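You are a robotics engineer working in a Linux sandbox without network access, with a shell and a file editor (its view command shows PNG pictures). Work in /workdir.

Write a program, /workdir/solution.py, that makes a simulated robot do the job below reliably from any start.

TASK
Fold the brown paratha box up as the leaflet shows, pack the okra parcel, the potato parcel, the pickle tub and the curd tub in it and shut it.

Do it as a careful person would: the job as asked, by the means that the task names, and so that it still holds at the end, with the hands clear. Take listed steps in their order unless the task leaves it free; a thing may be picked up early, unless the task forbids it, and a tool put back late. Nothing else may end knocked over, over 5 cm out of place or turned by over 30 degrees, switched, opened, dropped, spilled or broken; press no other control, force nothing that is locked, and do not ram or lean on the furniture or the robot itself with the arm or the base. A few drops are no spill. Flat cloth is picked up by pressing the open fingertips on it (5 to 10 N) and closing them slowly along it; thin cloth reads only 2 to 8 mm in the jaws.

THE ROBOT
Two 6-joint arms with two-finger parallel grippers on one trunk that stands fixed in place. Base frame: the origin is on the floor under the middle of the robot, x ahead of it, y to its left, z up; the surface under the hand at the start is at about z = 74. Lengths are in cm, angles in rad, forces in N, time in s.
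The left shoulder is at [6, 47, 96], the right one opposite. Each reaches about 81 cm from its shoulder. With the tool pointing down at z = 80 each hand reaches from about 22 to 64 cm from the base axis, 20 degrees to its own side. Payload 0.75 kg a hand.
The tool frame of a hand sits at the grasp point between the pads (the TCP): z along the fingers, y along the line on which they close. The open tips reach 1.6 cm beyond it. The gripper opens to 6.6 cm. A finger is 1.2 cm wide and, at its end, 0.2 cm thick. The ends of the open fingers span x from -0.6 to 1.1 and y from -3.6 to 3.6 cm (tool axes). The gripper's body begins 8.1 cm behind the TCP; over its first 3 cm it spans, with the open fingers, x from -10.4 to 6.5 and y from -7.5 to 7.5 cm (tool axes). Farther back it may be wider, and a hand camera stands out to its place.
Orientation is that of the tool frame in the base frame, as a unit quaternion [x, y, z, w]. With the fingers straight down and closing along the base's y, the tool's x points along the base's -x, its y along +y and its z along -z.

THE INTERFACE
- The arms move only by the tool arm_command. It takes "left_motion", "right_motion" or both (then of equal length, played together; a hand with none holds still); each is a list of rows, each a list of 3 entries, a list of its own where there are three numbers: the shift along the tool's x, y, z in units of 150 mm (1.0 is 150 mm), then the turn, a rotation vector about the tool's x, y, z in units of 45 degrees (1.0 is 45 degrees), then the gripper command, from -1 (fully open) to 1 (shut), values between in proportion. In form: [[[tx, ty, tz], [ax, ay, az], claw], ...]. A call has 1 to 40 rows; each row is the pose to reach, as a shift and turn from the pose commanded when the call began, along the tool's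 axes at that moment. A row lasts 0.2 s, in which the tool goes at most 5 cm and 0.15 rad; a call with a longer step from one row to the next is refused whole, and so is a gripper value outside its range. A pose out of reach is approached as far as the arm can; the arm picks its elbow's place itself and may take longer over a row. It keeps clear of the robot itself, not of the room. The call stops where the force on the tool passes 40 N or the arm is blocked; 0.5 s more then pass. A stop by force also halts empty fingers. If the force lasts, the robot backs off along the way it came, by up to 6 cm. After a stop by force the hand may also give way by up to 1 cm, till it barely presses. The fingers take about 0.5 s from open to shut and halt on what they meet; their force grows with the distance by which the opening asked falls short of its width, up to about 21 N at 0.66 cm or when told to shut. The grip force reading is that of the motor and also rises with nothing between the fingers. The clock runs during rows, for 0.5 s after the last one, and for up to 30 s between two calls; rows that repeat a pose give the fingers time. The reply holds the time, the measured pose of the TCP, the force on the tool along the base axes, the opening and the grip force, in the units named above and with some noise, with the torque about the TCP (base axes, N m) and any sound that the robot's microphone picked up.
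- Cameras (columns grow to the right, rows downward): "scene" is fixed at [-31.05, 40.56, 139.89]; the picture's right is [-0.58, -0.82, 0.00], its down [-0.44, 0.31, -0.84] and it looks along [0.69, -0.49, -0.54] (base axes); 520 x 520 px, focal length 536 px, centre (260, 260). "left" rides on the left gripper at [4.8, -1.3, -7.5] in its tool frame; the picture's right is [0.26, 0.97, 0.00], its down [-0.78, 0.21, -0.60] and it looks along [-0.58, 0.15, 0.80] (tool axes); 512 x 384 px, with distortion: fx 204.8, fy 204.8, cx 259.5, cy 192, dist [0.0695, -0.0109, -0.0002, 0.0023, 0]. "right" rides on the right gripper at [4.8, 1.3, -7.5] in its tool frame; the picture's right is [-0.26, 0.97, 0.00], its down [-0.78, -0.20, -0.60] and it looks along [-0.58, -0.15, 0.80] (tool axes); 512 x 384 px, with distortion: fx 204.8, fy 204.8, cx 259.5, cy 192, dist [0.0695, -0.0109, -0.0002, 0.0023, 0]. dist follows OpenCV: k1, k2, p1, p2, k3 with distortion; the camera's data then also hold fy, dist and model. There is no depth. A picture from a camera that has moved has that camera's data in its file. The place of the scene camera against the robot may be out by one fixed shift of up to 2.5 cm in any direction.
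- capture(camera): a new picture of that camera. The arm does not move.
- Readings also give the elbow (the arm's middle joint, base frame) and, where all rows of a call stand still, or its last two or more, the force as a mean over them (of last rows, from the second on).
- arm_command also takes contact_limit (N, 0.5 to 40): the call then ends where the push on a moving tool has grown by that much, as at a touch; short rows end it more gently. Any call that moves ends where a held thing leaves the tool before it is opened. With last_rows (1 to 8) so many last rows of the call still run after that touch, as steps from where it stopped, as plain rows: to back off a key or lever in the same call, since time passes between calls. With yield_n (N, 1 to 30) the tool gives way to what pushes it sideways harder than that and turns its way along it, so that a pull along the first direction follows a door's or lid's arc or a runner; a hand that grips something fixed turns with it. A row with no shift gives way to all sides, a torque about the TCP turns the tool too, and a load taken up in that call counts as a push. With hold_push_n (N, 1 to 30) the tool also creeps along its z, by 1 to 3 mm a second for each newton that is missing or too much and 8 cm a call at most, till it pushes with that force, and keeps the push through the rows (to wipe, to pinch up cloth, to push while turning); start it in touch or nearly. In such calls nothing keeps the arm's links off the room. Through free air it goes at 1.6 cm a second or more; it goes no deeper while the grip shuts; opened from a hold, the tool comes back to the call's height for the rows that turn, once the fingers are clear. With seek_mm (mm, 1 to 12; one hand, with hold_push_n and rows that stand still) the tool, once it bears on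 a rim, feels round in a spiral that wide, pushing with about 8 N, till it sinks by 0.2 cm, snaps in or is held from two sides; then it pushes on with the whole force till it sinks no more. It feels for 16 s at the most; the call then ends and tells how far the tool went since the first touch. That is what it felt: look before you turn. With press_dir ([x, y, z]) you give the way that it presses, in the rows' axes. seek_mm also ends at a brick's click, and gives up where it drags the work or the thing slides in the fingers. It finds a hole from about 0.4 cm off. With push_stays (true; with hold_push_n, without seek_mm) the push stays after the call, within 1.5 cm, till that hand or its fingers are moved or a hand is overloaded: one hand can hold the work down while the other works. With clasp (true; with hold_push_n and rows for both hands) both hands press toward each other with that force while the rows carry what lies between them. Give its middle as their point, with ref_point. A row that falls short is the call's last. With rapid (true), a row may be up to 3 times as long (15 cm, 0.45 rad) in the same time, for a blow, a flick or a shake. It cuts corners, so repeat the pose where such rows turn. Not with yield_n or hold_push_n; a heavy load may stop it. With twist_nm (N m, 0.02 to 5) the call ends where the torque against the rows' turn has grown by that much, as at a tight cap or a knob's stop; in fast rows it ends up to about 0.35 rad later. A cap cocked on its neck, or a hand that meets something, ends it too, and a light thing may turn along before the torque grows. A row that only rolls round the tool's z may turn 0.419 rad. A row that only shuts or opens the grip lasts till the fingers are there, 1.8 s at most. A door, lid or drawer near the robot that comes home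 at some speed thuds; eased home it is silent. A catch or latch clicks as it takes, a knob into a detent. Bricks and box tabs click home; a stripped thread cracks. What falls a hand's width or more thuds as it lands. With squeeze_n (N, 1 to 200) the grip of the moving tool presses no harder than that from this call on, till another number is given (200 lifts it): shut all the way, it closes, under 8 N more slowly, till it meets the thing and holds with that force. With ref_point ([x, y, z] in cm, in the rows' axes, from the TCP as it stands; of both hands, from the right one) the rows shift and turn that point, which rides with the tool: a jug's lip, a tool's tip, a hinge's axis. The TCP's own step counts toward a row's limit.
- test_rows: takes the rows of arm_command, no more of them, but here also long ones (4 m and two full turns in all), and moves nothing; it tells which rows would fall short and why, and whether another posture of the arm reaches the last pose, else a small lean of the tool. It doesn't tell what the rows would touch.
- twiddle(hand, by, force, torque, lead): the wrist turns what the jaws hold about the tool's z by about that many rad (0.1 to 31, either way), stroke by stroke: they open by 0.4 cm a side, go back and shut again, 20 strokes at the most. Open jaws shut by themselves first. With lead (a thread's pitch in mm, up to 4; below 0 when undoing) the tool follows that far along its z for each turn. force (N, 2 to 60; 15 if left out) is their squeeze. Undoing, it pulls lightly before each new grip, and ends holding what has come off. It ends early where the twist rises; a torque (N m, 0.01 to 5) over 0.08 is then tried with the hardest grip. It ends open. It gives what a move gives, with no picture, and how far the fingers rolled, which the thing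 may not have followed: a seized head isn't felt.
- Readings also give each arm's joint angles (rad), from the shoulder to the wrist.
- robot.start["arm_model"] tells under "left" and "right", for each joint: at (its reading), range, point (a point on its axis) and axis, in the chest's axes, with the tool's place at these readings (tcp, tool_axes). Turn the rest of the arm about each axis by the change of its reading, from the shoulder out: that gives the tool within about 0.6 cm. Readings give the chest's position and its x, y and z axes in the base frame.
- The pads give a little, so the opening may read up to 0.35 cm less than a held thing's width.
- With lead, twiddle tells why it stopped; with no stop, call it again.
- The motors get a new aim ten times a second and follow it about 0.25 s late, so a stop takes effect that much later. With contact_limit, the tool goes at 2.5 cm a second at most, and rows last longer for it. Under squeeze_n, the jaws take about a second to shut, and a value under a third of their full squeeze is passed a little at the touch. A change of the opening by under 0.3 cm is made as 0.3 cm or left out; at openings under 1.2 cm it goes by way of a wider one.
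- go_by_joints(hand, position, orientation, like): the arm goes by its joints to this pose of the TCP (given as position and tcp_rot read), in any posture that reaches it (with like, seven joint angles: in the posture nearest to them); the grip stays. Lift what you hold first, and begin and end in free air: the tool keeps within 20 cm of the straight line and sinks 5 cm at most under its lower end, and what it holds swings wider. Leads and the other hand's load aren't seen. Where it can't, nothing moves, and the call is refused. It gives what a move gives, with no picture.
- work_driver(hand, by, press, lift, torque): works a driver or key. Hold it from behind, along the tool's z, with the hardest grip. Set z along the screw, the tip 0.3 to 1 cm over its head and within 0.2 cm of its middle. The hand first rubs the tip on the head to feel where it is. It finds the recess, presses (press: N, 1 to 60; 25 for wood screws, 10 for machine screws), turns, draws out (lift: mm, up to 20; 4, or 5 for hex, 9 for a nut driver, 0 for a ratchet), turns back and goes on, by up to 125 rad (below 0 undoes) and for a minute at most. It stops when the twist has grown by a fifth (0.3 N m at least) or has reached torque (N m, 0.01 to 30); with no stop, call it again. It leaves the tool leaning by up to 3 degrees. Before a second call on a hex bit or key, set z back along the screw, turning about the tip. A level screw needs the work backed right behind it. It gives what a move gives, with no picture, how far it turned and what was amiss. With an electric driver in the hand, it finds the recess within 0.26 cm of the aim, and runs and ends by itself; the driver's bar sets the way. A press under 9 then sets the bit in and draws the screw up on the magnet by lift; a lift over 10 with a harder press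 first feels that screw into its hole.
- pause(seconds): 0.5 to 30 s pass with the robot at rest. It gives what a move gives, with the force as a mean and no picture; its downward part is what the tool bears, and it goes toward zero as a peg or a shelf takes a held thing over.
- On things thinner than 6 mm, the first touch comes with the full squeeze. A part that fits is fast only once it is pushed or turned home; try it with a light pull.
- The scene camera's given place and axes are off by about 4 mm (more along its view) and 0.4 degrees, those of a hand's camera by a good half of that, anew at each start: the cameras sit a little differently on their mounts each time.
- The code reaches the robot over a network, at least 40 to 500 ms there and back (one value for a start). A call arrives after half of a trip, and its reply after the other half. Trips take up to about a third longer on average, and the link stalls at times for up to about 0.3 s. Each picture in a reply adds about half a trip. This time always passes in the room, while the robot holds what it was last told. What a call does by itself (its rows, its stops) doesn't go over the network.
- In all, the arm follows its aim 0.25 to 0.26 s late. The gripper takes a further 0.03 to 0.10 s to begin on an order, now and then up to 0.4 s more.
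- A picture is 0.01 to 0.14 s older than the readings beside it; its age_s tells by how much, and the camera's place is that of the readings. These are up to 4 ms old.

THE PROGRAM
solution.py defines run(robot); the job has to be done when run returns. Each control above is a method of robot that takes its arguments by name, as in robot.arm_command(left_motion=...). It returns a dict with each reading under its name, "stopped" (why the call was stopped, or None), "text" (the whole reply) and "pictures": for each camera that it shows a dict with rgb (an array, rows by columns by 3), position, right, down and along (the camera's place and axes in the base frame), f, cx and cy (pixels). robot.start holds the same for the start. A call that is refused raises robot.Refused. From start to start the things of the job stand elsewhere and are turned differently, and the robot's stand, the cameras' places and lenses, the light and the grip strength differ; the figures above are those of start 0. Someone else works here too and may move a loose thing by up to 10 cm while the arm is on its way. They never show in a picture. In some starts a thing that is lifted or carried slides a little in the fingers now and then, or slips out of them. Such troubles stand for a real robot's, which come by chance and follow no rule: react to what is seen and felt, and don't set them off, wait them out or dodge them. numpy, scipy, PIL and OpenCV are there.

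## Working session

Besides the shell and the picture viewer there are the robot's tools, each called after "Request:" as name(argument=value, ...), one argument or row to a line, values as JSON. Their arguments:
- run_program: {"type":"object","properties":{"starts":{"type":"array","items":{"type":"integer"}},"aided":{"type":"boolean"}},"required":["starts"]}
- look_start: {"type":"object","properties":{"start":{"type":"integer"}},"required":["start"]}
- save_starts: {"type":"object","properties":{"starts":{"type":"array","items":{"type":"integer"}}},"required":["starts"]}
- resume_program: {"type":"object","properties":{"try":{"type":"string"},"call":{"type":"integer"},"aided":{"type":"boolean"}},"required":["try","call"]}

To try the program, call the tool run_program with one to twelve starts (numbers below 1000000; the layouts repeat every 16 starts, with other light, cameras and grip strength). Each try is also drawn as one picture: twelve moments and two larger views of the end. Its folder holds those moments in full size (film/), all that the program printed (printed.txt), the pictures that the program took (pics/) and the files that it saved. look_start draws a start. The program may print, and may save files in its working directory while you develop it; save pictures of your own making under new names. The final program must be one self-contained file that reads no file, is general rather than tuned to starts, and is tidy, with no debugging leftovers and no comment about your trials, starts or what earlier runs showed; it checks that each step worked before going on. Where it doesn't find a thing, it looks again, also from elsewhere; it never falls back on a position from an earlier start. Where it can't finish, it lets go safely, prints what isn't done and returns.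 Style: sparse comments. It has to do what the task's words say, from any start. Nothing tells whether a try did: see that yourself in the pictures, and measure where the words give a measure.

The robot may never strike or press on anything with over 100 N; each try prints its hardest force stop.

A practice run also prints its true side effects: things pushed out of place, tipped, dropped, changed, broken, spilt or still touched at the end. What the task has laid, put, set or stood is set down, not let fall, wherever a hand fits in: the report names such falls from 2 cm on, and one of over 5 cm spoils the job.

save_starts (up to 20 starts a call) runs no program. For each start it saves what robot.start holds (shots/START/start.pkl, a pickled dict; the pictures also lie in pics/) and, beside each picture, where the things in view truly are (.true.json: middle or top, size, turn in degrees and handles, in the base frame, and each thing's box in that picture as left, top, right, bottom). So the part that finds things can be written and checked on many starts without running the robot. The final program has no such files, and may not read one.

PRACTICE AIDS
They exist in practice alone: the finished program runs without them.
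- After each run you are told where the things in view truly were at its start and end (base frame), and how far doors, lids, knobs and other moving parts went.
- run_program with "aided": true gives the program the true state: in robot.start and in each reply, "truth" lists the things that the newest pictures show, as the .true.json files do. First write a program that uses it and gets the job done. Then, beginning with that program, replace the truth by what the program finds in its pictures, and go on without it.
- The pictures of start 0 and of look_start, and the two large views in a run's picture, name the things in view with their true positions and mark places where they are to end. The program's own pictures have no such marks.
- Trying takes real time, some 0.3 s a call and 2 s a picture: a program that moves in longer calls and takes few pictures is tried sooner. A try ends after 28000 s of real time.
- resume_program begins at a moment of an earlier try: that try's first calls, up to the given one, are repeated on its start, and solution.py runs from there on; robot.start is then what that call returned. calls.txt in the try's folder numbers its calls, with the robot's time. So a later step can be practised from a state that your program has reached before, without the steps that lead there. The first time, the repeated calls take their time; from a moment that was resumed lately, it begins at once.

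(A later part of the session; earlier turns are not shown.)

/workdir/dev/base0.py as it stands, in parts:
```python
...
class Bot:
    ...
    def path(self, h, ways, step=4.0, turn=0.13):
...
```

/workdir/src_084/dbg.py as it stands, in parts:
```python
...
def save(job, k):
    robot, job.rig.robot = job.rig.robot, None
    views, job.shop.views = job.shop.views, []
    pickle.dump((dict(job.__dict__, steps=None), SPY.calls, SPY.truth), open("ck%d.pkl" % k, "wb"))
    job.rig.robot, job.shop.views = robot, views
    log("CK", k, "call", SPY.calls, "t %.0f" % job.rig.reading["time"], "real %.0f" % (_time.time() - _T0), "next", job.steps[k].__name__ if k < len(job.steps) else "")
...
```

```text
truly, at the start (base frame, cm): brown paratha box middle [34.7, -37.1, 74.1], turned -177.0 degrees; okra parcel middle [44.2, 1.4, 75.6], turned 99.0 degrees; brown paratha box inside top [34.7, -37.2, 74.2], turned -177.0 degrees; potato parcel middle [43.0, 8.1, 75.6], turned 101.0 degrees; pickle tub middle [32.1, -1.0, 75.8], turned 100.0 degrees; curd tub middle [30.8, 6.1, 75.8], turned 100.0 degrees; brown paratha box left side middle [46.9, -36.5, 74.1], turned to 0.0 degrees (shut 90.0, open 0.0); brown paratha box front wall middle [34.0, -24.6, 74.1], turned to -0.0 degrees (shut 90.0, open 0.0); brown paratha box left front ear middle [46.2, -23.8, 74.1], turned to -0.0 degrees (shut 90.0, open 0.0); order tray middle [38.9, 3.9, 74.6], turned 100.0 degrees; brown paratha box back wall middle [35.4, -49.7, 74.1], turned to -0.0 degrees (shut 90.0, open 0.0); brown paratha box wall top middle [33.9, -21.7, 74.1], turned to -0.0 degrees (shut 90.0, open 0.0); brown paratha box left back ear middle [47.6, -48.9, 74.1], turned to 0.0 degrees (shut 90.0, open 0.0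); leaflet middle [64.8, -30.0, 87.3], turned -89.0 degrees; brown paratha box right side middle [22.5, -37.8, 74.1], turned to 0.0 degrees (shut 90.0, open 0.0); brown paratha box inner wall middle [33.7, -18.9, 74.1], turned to -0.0 degrees (shut 90.0, open 0.0)
truly, at the end (base frame, cm): brown paratha box middle [33.1, -20.9, 74.1], turned -161.0 degrees; brown paratha box inside top [33.2, -21.0, 74.2], turned -161.0 degrees; brown paratha box left lid wing middle [41.7, -18.2, 76.9], turned to 98.3 degrees (shut 90.0, open 0.0); brown paratha box left side middle [42.2, -17.8, 76.7], turned to 89.5 degrees (shut 90.0, open 0.0); brown paratha box left back ear middle [42.7, -27.9, 76.7], turned to 89.7 degrees (shut 90.0, open 0.0); brown paratha box lid middle [33.3, -21.4, 79.0], turned to 93.8 degrees (shut 90.0, open 0.0); brown paratha box back wall middle [36.3, -30.4, 76.7], turned to 88.0 degrees (shut 90.0, open 0.0); brown paratha box left front ear middle [36.4, -9.5, 76.7], turned to 89.6 degrees (shut 90.0, open 0.0); brown paratha box wall top middle [30.0, -11.6, 79.3], turned to 85.2 degrees (shut 90.0, open 0.0); brown paratha box inner wall middle [30.1, -11.9, 76.8], turned to 94.0 degrees (shut 90.0, open 0.0); brown paratha box front wall middle [29.9, -11.4, 76.7], turned to 89.5 degrees (shut 90.0, open 0.0); brown paratha box right lid wing middle [24.7, -24.0, 76.9], turned to 97.6 degrees (shut 90.0, open 0.0); leaflet middle [64.8, -30.0, 87.3], turned -89.0 degrees; brown paratha box right side middle [24.0, -24.0, 76.7], turned to 89.5 degrees (shut 90.0, open 0.0); order tray middle [38.9, 3.9, 74.6], turned 100.0 degrees; okra tiffin tier middle [37.3, 57.5, 76.4], turned -90.0 degrees
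truly, parts that move: brown paratha box left side turns from 90 (shut) to 0 (open) degrees: 0 at the start, 0 to 165 on the way, 89.5 at the end; brown paratha box front wall turns from 90 (shut) to 0 (open) degrees: -0 at the start, -0.2 to 90.5 on the way, 89.5 at the end; brown paratha box left front ear turns from 90 (shut) to 0 (open) degrees: -0 at the start, -76.2 to 127.3 on the way, 89.6 at the end; brown paratha box back wall turns from 90 (shut) to 0 (open) degrees: -0 at the start, -1.1 to 90.5 on the way, 88 at the end; brown paratha box wall top turns from 90 (shut) to 0 (open) degrees: -0 at the start, -0.2 to 88.2 on the way, 85.2 at the end; brown paratha box left back ear turns from 90 (shut) to 0 (open) degrees: 0 at the start, -82 to 172 on the way, 89.7 at the end; brown paratha box right side turns from 90 (shut) to 0 (open) degrees: 0 at the start, 0 to 156.2 on the way, 89.5 at the end; brown paratha box inner wall turns from 90 (shut) to 0 (open) degrees: -0 at the start, -0.1 to 149.5 on the way, 94 at the end
Stopped: could not shut the lid with its flaps inside
Not done: shut

start 123457: the program ran to its end; ended at 1284 s after 833 calls; force stops 0; side effects: none; picture: runs/085_start123457/film.png
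truly, at the start (base frame, cm): brown paratha box middle [32.5, -30.1, 74.1], turned -174.0 degrees; okra parcel middle [46.1, 9.2, 75.6], turned 133.0 degrees; brown paratha box inside top [32.6, -30.2, 74.2], turned -174.0 degrees; potato parcel middle [41.4, 14.1, 75.6], turned 135.0 degrees; pickle tub middle [37.4, 0.5, 75.8], turned 134.0 degrees; curd tub middle [32.4, 5.7, 75.8], turned 134.0 degrees; order tray middle [40.3, 8.3, 74.6], turned 134.0 degrees; brown paratha box inner wall middle [30.6, -12.0, 74.1], turned to -0.0 degrees (shut 90.0, open 0.0); brown paratha box wall top middle [30.9, -14.8, 74.1], turned to -0.0 degrees (shut 90.0, open 0.0); brown paratha box front wall middle [31.2, -17.6, 74.1], turned to -0.0 degrees (shut 90.0, open 0.0); brown paratha box left front ear middle [43.3, -16.3, 74.1], turned to -0.0 degrees (shut 90.0, open 0.0); brown paratha box right front ear middle [19.1, -18.8, 74.1], turned to -0.0 degrees (shut 90.0, open 0.0); brown paratha box right side middle [20.4, -31.4, 74.1], turned to 0.0 degrees (shut 90.0, open 0.0); brown paratha box left side middle [44.7, -28.8, 74.1], turned to 0.0 degrees (shut 90.0, open 0.0); brown paratha box back wall middle [33.9, -42.6, 74.1], turned to -0.0 degrees (shut 90.0, open 0.0); brown paratha box right back ear middle [21.7, -43.8, 74.1], turned to 0.0 degrees (shut 90.0, open 0.0)
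truly, at the end (base frame, cm): brown paratha box inside top [33.3, -20.8, 74.2], turned -162.0 degrees; brown paratha box right back ear middle [29.8, -32.0, 76.7], turned to 89.5 degrees (shut 90.0, open 0.0); brown paratha box back wall middle [36.4, -30.2, 76.7], turned to 87.8 degrees (shut 90.0, open 0.0); brown paratha box right lid wing middle [24.9, -23.6, 77.1], turned to 98.6 degrees (shut 90.0, open 0.0); brown paratha box right side middle [24.1, -23.6, 76.7], turned to 89.3 degrees (shut 90.0, open 0.0); brown paratha box lid middle [33.5, -21.2, 79.2], turned to 93.1 degrees (shut 90.0, open 0.0); order tray middle [40.3, 8.3, 74.6], turned 134.0 degrees; leaflet middle [65.2, -33.4, 87.3], turned -88.0 degrees; brown paratha box left side middle [42.4, -17.6, 76.7], turned to 89.3 degrees (shut 90.0, open 0.0)
truly, parts that move: brown paratha box inner wall turns from 90 (shut) to 0 (open) degrees: -0 at the start, -0.1 to 154.5 on the way, 93.7 at the end; brown paratha box wall top turns from 90 (shut) to 0 (open) degrees: -0 at the start, -0.1 to 88 on the way, 85.5 at the end; brown paratha box front wall turns from 90 (shut) to 0 (open) degrees: -0 at the start, -2.9 to 90.6 on the way, 89.5 at the end; brown paratha box left front ear turns from 90 (shut) to 0 (open) degrees: -0 at the start, -79.7 to 127.9 on the way, 89.6 at the end; brown paratha box right front ear turns from 90 (shut) to 0 (open) degrees: -0 at the start, -76.7 to 135.4 on the way, 89.6 at the end; brown paratha box right side turns from 90 (shut) to 0 (open) degrees: 0 at the start, 0 to 164.9 on the way, 89.3 at the end; brown paratha box left side turns from 90 (shut) to 0 (open) degrees: 0 at the start, 0 to 165.5 on the way, 89.3 at the end; brown paratha box back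 wall turns from 90 (shut) to 0 (open) degrees: -0 at the start, -1.7 to 90.5 on the way, 87.8 at the end
The box is folded, packed and shut.

start 88888: the program ran to its end; ended at 1646 s after 871 calls; force stops 0; side effects: none; picture: runs/085_start88888/film.png
truly, at the start (base frame, cm): brown paratha box middle [42.5, -11.5, 74.1], turned 164.0 degrees; okra parcel middle [57.1, 20.9, 75.7], turned 146.0 degrees; brown paratha box inside top [42.5, -11.6, 74.2], turned 164.0 degrees; potato parcel middle [51.4, 24.6, 75.7], turned 148.0 degrees; pickle tub middle [50.6, 10.5, 76.0], turned 147.0 degrees; curd tub middle [44.6, 14.4, 76.0], turned 147.0 degrees; brown paratha box right side middle [30.7, -8.2, 74.1], turned to 0.0 degrees (shut 90.0, open 0.0); brown paratha box right front ear middle [34.2, 4.0, 74.1], turned to -0.0 degrees (shut 90.0, open 0.0); brown paratha box front wall middle [45.9, 0.6, 74.1], turned to -0.0 degrees (shut 90.0, open 0.0); brown paratha box wall top middle [46.6, 3.3, 74.1], turned to -0.0 degrees (shut 90.0, open 0.0); brown paratha box right back ear middle [27.4, -20.3, 74.1], turned to 0.0 degrees (shut 90.0, open 0.0); brown paratha box inner wall middle [47.4, 6.0, 74.1], turned to -0.0 degrees (shut 90.0, open 0.0); brown paratha box back wall middle [39.1, -23.6, 74.1], turned to 0.0 degrees (shut 90.0, open 0.0); brown paratha box left side middle [54.3, -14.8, 74.1], turned to 0.0 degrees (shut 90.0, open 0.0); brown paratha box left front ear middle [57.6, -2.6, 74.1], turned to -0.0 degrees (shut 90.0, open 0.0); order tray middle [51.7, 18.7, 74.8], turned 147.0 degrees
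truly, at the end (base frame, cm): brown paratha box inside top [33.5, -21.3, 74.2], turned -161.0 degrees; brown paratha box right back ear middle [30.1, -32.7, 76.7], turned to 89.6 degrees (shut 90.0, open 0.0); brown paratha box back wall middle [36.7, -30.7, 76.7], turned to 87.8 degrees (shut 90.0, open 0.0); brown paratha box right lid wing middle [25.0, -24.3, 77.0], turned to 97.7 degrees (shut 90.0, open 0.0); brown paratha box right side middle [24.3, -24.3, 76.7], turned to 89.4 degrees (shut 90.0, open 0.0); brown paratha box lid middle [33.6, -21.7, 79.1], turned to 93.4 degrees (shut 90.0, open 0.0); order tray middle [50.9, 18.7, 74.6], turned 144.0 degrees; brown paratha box left side middle [42.5, -18.1, 76.7], turned to 89.4 degrees (shut 90.0, open 0.0)
truly, parts that move: brown paratha box right side turns from 90 (shut) to 0 (open) degrees: 0 at the start, 0 to 165.7 on the way, 89.4 at the end; brown paratha box right front ear turns from 90 (shut) to 0 (open) degrees: -0 at the start, -75.2 to 127.5 on the way, 89.6 at the end; brown paratha box front wall turns from 90 (shut) to 0 (open) degrees: -0 at the start, -2.4 to 90.5 on the way, 89.5 at the end; brown paratha box wall top turns from 90 (shut) to 0 (open) degrees: -0 at the start, -0.2 to 88 on the way, 85.5 at the end; brown paratha box right back ear turns from 90 (shut) to 0 (open) degrees: 0 at the start, -78.4 to 172 on the way, 89.6 at the end; brown paratha box inner wall turns from 90 (shut) to 0 (open) degrees: -0 at the start, -0.2 to 152.4 on the way, 93.6 at the end; brown paratha box back wall turns from 90 (shut) to 0 (open) degrees: 0 at the start, -1.2 to 90.5 on the way, 87.8 at the end; brown paratha box left side turns from 90 (shut) to 0 (open) degrees: 0 at the start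, 0 to 165.3 on the way, 89.4 at the end
The box is folded, packed and shut.

start 654324: the program ran to its end; ended at 1829 s after 971 calls; force stops 0; side effects: none; picture: runs/085_start654324/film.png
truly, at the start (base frame, cm): brown paratha box middle [43.6, -25.6, 74.1], turned 175.0 degrees; okra parcel middle [63.8, 14.5, 75.6], turned 148.0 degrees; brown paratha box inside top [43.6, -25.7, 74.2], turned 175.0 degrees; potato parcel middle [58.0, 18.1, 75.6], turned 149.0 degrees; pickle tub middle [57.6, 3.9, 75.8], turned 149.0 degrees; curd tub middle [51.4, 7.7, 75.8], turned 149.0 degrees; brown paratha box right front ear middle [32.6, -11.9, 74.1], turned to -0.0 degrees (shut 90.0, open 0.0); brown paratha box front wall middle [44.7, -13.1, 74.1], turned to -0.0 degrees (shut 90.0, open 0.0); brown paratha box wall top middle [45.0, -10.3, 74.1], turned to -0.0 degrees (shut 90.0, open 0.0); brown paratha box right side middle [31.4, -24.5, 74.1], turned to 0.0 degrees (shut 90.0, open 0.0); brown paratha box inner wall middle [45.2, -7.5, 74.1], turned to -0.0 degrees (shut 90.0, open 0.0); order tray middle [58.4, 12.2, 74.6], turned 149.0 degrees; brown paratha box left front ear middle [56.9, -14.1, 74.1], turned to -0.0 degrees (shut 90.0, open 0.0); brown paratha box right back ear middle [30.3, -37.0, 74.1], turned to 0.0 degrees (shut 90.0, open 0.0); brown paratha box left side middle [55.8, -26.7, 74.1], turned to 0.0 degrees (shut 90.0, open 0.0); brown paratha box back wall middle [42.5, -38.1, 74.1], turned to -0.0 degrees (shut 90.0, open 0.0)
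truly, at the end (base frame, cm): brown paratha box inside top [33.6, -20.3, 74.2], turned -160.0 degrees; brown paratha box right back ear middle [30.4, -31.6, 76.7], turned to 89.6 degrees (shut 90.0, open 0.0); brown paratha box back wall middle [37.0, -29.6, 76.7], turned to 87.8 degrees (shut 90.0, open 0.0); brown paratha box right lid wing middle [25.2, -23.4, 76.9], turned to 97.2 degrees (shut 90.0, open 0.0); brown paratha box right side middle [24.5, -23.4, 76.7], turned to 89.5 degrees (shut 90.0, open 0.0); brown paratha box lid middle [33.8, -20.7, 79.0], turned to 94.0 degrees (shut 90.0, open 0.0); brown paratha box left lid wing middle [42.0, -17.4, 76.9], turned to 100.4 degrees (shut 90.0, open 0.0); brown paratha box left side middle [42.6, -16.9, 76.7], turned to 90.0 degrees (shut 90.0, open 0.0)
truly, parts that move: brown paratha box right front ear turns from 90 (shut) to 0 (open) degrees: -0 at the start, -48.4 to 130.3 on the way, 89.6 at the end; brown paratha box front wall turns from 90 (shut) to 0 (open) degrees: -0 at the start, -4.1 to 90.5 on the way, 89.5 at the end; brown paratha box wall top turns from 90 (shut) to 0 (open) degrees: -0 at the start, -0.1 to 87.9 on the way, 85.4 at the end; brown paratha box right side turns from 90 (shut) to 0 (open) degrees: 0 at the start, 0 to 155.7 on the way, 89.5 at the end; brown paratha box inner wall turns from 90 (shut) to 0 (open) degrees: -0 at the start, -0.2 to 149.7 on the way, 93.8 at the end; brown paratha box left front ear turns from 90 (shut) to 0 (open) degrees: -0 at the start, -77.2 to 133.6 on the way, 89.6 at the end; brown paratha box right back ear turns from 90 (shut) to 0 (open) degrees: 0 at the start, -48.4 to 169.7 on the way, 89.6 at the end; brown paratha box left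 side turns from 90 (shut) to 0 (open) degrees: 0 at the start, 0 to 165.1 on the way, 90 at the end
The box is folded, packed and shut.

start 999991: the program ran to its end; ended at 1562 s after 883 calls; force stops 0; side effects: none; picture: runs/085_start999991/film.png
truly, at the start (base frame, cm): brown paratha box middle [33.8, -26.0, 74.1], turned 155.0 degrees; okra parcel middle [48.6, 15.2, 75.6], turned 179.0 degrees; brown paratha box inside top [33.8, -26.1, 74.2], turned 155.0 degrees; potato parcel middle [41.8, 15.3, 75.6], turned -179.0 degrees; pickle tub middle [48.7, 2.9, 75.8], turned 180.0 degrees; curd tub middle [41.5, 3.0, 75.8], turned 180.0 degrees; brown paratha box front wall middle [39.1, -14.6, 74.1], turned to -0.0 degrees (shut 90.0, open 0.0); brown paratha box wall top middle [40.3, -12.0, 74.1], turned to -0.0 degrees (shut 90.0, open 0.0); brown paratha box inner wall middle [41.5, -9.5, 74.1], turned to -0.0 degrees (shut 90.0, open 0.0); brown paratha box left front ear middle [50.2, -19.6, 74.1], turned to -0.0 degrees (shut 90.0, open 0.0); brown paratha box right front ear middle [28.1, -9.4, 74.1], turned to -0.0 degrees (shut 90.0, open 0.0); brown paratha box left side middle [44.9, -31.1, 74.1], turned to -0.0 degrees (shut 90.0, open 0.0); brown paratha box right side middle [22.7, -20.9, 74.1], turned to 0.0 degrees (shut 90.0, open 0.0); brown paratha box back wall middle [28.5, -37.4, 74.1], turned to -0.0 degrees (shut 90.0, open 0.0); brown paratha box left back ear middle [39.6, -42.5, 74.1], turned to 0.0 degrees (shut 90.0, open 0.0); order tray middle [45.2, 10.5, 74.6], turned 180.0 degrees
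truly, at the end (base frame, cm): brown paratha box inside top [35.0, -25.4, 74.2], turned -160.0 degrees; brown paratha box right back ear middle [31.9, -36.7, 76.7], turned to 89.5 degrees (shut 90.0, open 0.0); brown paratha box back wall middle [38.4, -34.7, 76.7], turned to 87.8 degrees (shut 90.0, open 0.0); brown paratha box right lid wing middle [26.7, -28.5, 77.1], turned to 99.3 degrees (shut 90.0, open 0.0); brown paratha box right side middle [25.9, -28.5, 76.7], turned to 89.3 degrees (shut 90.0, open 0.0); brown paratha box lid middle [35.2, -25.8, 79.2], turned to 92.7 degrees (shut 90.0, open 0.0); brown paratha box left side middle [44.0, -21.9, 76.7], turned to 89.3 degrees (shut 90.0, open 0.0); order tray middle [45.2, 10.5, 74.6], turned 180.0 degrees; brown paratha box wall top middle [31.7, -16.1, 79.3], turned to 86.2 degrees (shut 90.0, open 0.0); brown paratha box lid flap middle [31.9, -16.7, 76.9], turned to 87.2 degrees (shut 90.0, open 0.0); brown paratha box inner wall middle [31.8, -16.3, 76.8], turned to 93.0 degrees (shut 90.0, open 0.0); brown paratha box front wall middle [31.6, -15.9, 76.7], turned to 89.5 degrees (shut 90.0, open 0.0)
truly, parts that move: brown paratha box front wall turns from 90 (shut) to 0 (open) degrees: -0 at the start, -2.3 to 90.5 on the way, 89.5 at the end; brown paratha box wall top turns from 90 (shut) to 0 (open) degrees: -0 at the start, -0.8 to 87.9 on the way, 86.2 at the end; brown paratha box inner wall turns from 90 (shut) to 0 (open) degrees: -0 at the start, -0.9 to 151 on the way, 93 at the end; brown paratha box left front ear turns from 90 (shut) to 0 (open) degrees: -0 at the start, -81.4 to 130.4 on the way, 89.6 at the end; brown paratha box right front ear turns from 90 (shut) to 0 (open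) degrees: -0 at the start, -80.1 to 122.6 on the way, 89.6 at the end; brown paratha box left side turns from 90 (shut) to 0 (open) degrees: -0 at the start, -0 to 167 on the way, 89.3 at the end; brown paratha box right side turns from 90 (shut) to 0 (open) degrees: 0 at the start, 0 to 165.9 on the way, 89.3 at the end; brown paratha box back wall turns from 90 (shut) to 0 (open) degrees: -0 at the start, -1.6 to 87.8 on the way, 87.8 at the end
The box is folded, packed and shut.

start 24685: the program ran to its end; ended at 1582 s after 972 calls; force stops 1, the hardest at 46 N; side effects: none; picture: runs/085_start24685/film.png
truly, at the start (base frame, cm): brown paratha box middle [39.3, -15.7, 74.1], turned -170.0 degrees; okra parcel middle [36.0, 13.5, 75.7], turned -9.0 degrees; brown paratha box inside top [39.3, -15.8, 74.2], turned -170.0 degrees; potato parcel middle [42.7, 12.6, 75.7], turned -7.0 degrees; pickle tub middle [37.4, 25.7, 75.8], turned -8.0 degrees; curd tub middle [44.6, 24.8, 75.8], turned -8.0 degrees; brown paratha box front wall middle [37.2, -3.3, 74.1], turned to 0.1 degrees (shut 90.0, open 0.0); brown paratha box wall top middle [36.7, -0.5, 74.1], turned to -0.1 degrees (shut 90.0, open 0.0); brown paratha box inner wall middle [36.3, 2.3, 74.1], turned to -0.1 degrees (shut 90.0, open 0.0); brown paratha box right front ear middle [25.2, -5.2, 74.1], turned to -0.0 degrees (shut 90.0, open 0.0); order tray middle [40.0, 17.8, 74.8], turned -8.0 degrees; brown paratha box right side middle [27.2, -17.7, 74.1], turned to -0.0 degrees (shut 90.0, open 0.0); brown paratha box left front ear middle [49.2, -1.2, 74.1], turned to -0.0 degrees (shut 90.0, open 0.0); brown paratha box left side middle [51.3, -13.7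, 74.1], turned to 0.0 degrees (shut 90.0, open 0.0); brown paratha box back wall middle [41.4, -28.1, 74.1], turned to 0.0 degrees (shut 90.0, open 0.0); brown paratha box right back ear middle [29.3, -30.0, 74.1], turned to -0.0 degrees (shut 90.0, open 0.0)
truly, at the end (base frame, cm): brown paratha box inside top [32.9, -20.7, 74.2], turned -162.0 degrees; brown paratha box right back ear middle [29.3, -31.9, 76.7], turned to 89.5 degrees (shut 90.0, open 0.0); brown paratha box back wall middle [35.9, -30.2, 76.7], turned to 87.7 degrees (shut 90.0, open 0.0); order tray middle [39.3, 17.5, 74.6], turned -11.0 degrees; brown paratha box right lid wing middle [24.3, -23.5, 77.1], turned to 96.1 degrees (shut 90.0, open 0.0); brown paratha box right side middle [23.7, -23.5, 76.7], turned to 89.4 degrees (shut 90.0, open 0.0); brown paratha box lid middle [33.1, -21.1, 79.2], turned to 92.7 degrees (shut 90.0, open 0.0)
truly, parts that move: brown paratha box front wall turns from 90 (shut) to 0 (open) degrees: 0.1 at the start, -0.2 to 90.5 on the way, 89.5 at the end; brown paratha box wall top turns from 90 (shut) to 0 (open) degrees: -0.1 at the start, -0.1 to 88.1 on the way, 85.4 at the end; brown paratha box inner wall turns from 90 (shut) to 0 (open) degrees: -0.1 at the start, -0.1 to 151.3 on the way, 93.8 at the end; brown paratha box right front ear turns from 90 (shut) to 0 (open) degrees: -0 at the start, -75.6 to 142.1 on the way, 89.6 at the end; brown paratha box right side turns from 90 (shut) to 0 (open) degrees: -0 at the start, -0 to 164.3 on the way, 89.4 at the end; brown paratha box left front ear turns from 90 (shut) to 0 (open) degrees: -0 at the start, -80.2 to 131.8 on the way, 89.6 at the end; brown paratha box left side turns from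 90 (shut) to 0 (open) degrees: 0 at the start, 0 to 167 on the way, 89.8 at the end; brown paratha box back wall turns from 90 (shut) to 0 (open) degrees: 0 at the start, -1.9 to 90.5 on the way, 87.7 at the end
The box is folded, packed and shut.
```

```bash
cd /workdir; cat src/ends.py; ls runs/085_start212 runs/085_start212/pics | tail -50; tail -n 130 runs/085_start212/calls.txt | cut -c1-170
```

```text
import sys, glob, re, os
from PIL import Image, ImageDraw
run, back = sys.argv[1], int(sys.argv[2])
dirs = sorted(glob.glob("/workdir/runs/%03d_start*" % int(run)), key=lambda d: int(d.split("start")[1]))
if len(sys.argv) > 3: dirs = [d for d in dirs if d.split("start")[1] in sys.argv[3].split(",")]
W, H = 512, 384
sheet = Image.new("RGB", (W * 4, H * ((len(dirs) + 3) // 4)))
for i, d in enumerate(dirs):
    fs = sorted(glob.glob(d + "/pics/*.png"), key=lambda f: int(os.path.basename(f).split("_")[0]))
    if back < 0:
        im = Image.open(sorted(glob.glob(d + "/film/*.png"))[-1]).crop((120, 100, 520, 400)).resize((W, H)); name = "end"
    else:
        f = fs[-1 - back]; im = Image.open(f).resize((W, H)); name = os.path.basename(f)
    ImageDraw.Draw(im).text((4, 4), d.split("_")[1] + " " + name, fill=(255, 255, 0))
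    sheet.paste(im, (W * (i % 4), H * (i // 4)))
sheet.save("/workdir/v/" + (os.environ.get("OUT") or "m") + ".png")
823_left.json
823_left.png
825_left.json
825_left.png
841_left.json
841_left.png
843_left.json
843_left.png
851_left.json
851_left.png
853_left.json
853_left.png
869_left.json
869_left.png
873_right.json
873_right.png
888_right.json
888_right.png
890_right.json
890_right.png
902_right.json
902_right.png
906_left.json
906_left.png
921_left.json
921_left.png
924_right.json
924_right.png
935_right.json
935_right.png
938_left.json
938_left.png
952_left.json
952_left.png
956_right.json
956_right.png
967_right.json
967_right.png
969_right.json
969_right.png
975_left.json
975_left.png
977_left.json
977_left.png
988_left.json
988_left.png
990_left.json
990_left.png
994_right.json
994_right.png
831 1601.7 s arm_command
832 1602.9 s arm_command
833 1607.5 s arm_command
834 1608.7 s arm_command
835 1610.4 s arm_command
836 1612.1 s arm_command
837 1613.6 s arm_command
838 1614.1 s capture
839 1617.9 s arm_command
840 1623.1 s arm_command
841 1623.5 s capture
842 1625.1 s arm_command
843 1626.2 s arm_command
844 1627.4 s arm_command
845 1628.9 s arm_command
846 1631.4 s arm_command
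847 1633.0 s arm_command
848 1634.3 s arm_command
849 1639.1 s arm_command
850 1640.3 s arm_command
851 1641.4 s arm_command
852 1642.5 s arm_command
853 1644.3 s arm_command
854 1646.0 s arm_command
855 1647.6 s arm_command
856 1648.0 s capture
857 1651.9 s arm_command
858 1657.4 s arm_command
859 1657.8 s capture
860 1659.5 s arm_command
861 1661.0 s arm_command
862 1663.3 s arm_command
863 1664.8 s arm_command
864 1666.4 s arm_command
865 1669.5 s arm_command
866 1670.7 s arm_command
867 1672.4 s arm_command
868 1674.2 s arm_command
869 1675.7 s arm_command
870 1676.1 s capture
871 1680.7 s arm_command
872 1684.3 s arm_command
873 1684.7 s capture
874 1686.5 s arm_command
875 1687.6 s arm_command
876 1688.7 s arm_command
877 1690.2 s arm_command
878 1692.6 s arm_command
879 1694.1 s arm_command
880 1695.5 s arm_command
881 1697.7 s arm_command
882 1698.8 s arm_command
883 1700.0 s arm_command
884 1701.7 s arm_command
885 1704.2 s arm_command
886 1705.8 s arm_command
887 1706.2 s capture
888 1710.9 s arm_command
889 1716.0 s arm_command
890 1716.4 s capture
891 1718.1 s arm_command
892 1719.6 s arm_command
893 1722.1 s arm_command
894 1723.7 s arm_command
895 1725.2 s arm_command
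896 1727.6 s arm_command
897 1728.7 s arm_command
898 1730.4 s arm_command
899 1732.2 s arm_command
900 1733.7 s arm_command
901 1734.1 s capture
902 1738.2 s arm_command
903 1738.6 s capture
904 1742.8 s arm_command
905 1744.9 s arm_command
906 1752.3 s arm_command
907 1753.8 s arm_command
908 1758.0 s arm_command
909 1758.4 s capture
910 1761.7 s arm_command
911 1762.1 s capture
912 1766.2 s arm_command
913 1769.9 s arm_command
914 1772.2 s arm_command
915 1775.5 s arm_command
916 1776.9 s arm_command
917 1780.6 s arm_command
918 1782.0 s arm_command
919 1783.3 s arm_command
920 1785.0 s arm_command
921 1788.8 s arm_command
922 1789.2 s capture
923 1791.9 s arm_command
924 1792.3 s capture
925 1797.3 s arm_command
926 1803.0 s arm_command
927 1803.4 s capture
928 1808.9 s arm_command
929 1811.1 s arm_command
930 1813.5 s arm_command
931 1816.1 s go_by_joints
932 1817.6 s arm_command
933 1818.8 s go_by_joints
934 1819.2 s capture
935 1821.9 s arm_command
936 1824.0 s arm_command
937 1826.4 s arm_command
938 1829.1 s go_by_joints
939 1831.4 s arm_command
940 1832.6 s go_by_joints
941 1833.0 s capture
942 1836.9 s arm_command
943 1837.3 s capture
944 1841.2 s arm_command
945 1841.6 s capture
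946 1845.8 s arm_command
947 1846.3 s capture
948 1849.9 s arm_command
949 1850.3 s capture
950 1852.4 s arm_command
951 1854.4 s arm_command
952 1856.5 s arm_command
953 1858.9 s arm_command
954 1861.6 s go_by_joints
955 1863.9 s arm_command
956 1865.1 s go_by_joints
957 1865.5 s capture
958 1868.0 s arm_command
959 1870.1 s arm_command
960 1872.3 s arm_command
```

```bash
cd /workdir; cat > src/tail_pics.py <<'EOF'
import sys, glob, os
from PIL import Image, ImageDraw
d, n = sys.argv[1], int(sys.argv[2])
skip = int(sys.argv[3]) if len(sys.argv) > 3 else 0
fs = sorted(glob.glob("/workdir/runs/" + d + "/pics/*.png"), key=lambda f: int(os.path.basename(f).split("_")[0]))
fs = fs[len(fs) - n - skip:len(fs) - skip]
W, H = 512, 384
sheet = Image.new("RGB", (W * 4, H * ((len(fs) + 3) // 4)))
for i, f in enumerate(fs):
    im = Image.open(f).resize((W, H))
    ImageDraw.Draw(im).text((4, 4), os.path.basename(f), fill=(255, 255, 0))
    sheet.paste(im, (W * (i % 4), H * (i // 4)))
sheet.save("/workdir/v/" + (os.environ.get("OUT") or "m") + ".png")
EOF
OUT=m python3 src/tail_pics.py 085_start212 16; OUT=m2 python3 src/tail_pics.py 085_start777778 16; grep -n capture runs/085_start777778/calls.txt | tail -18
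```

```text
778:778 1342.0 s capture
781:781 1351.1 s capture
792:792 1367.3 s capture
795:795 1372.9 s capture
797:797 1375.4 s capture
800:800 1384.3 s capture
811:811 1399.6 s capture
813:813 1406.2 s capture
826:826 1426.5 s capture
828:828 1430.5 s capture
835:835 1449.8 s capture
837:837 1454.3 s capture
849:849 1480.6 s capture
851:851 1483.2 s capture
854:854 1492.0 s capture
861:861 1502.5 s capture
868:868 1511.9 s capture
875:875 1521.7 s capture
```

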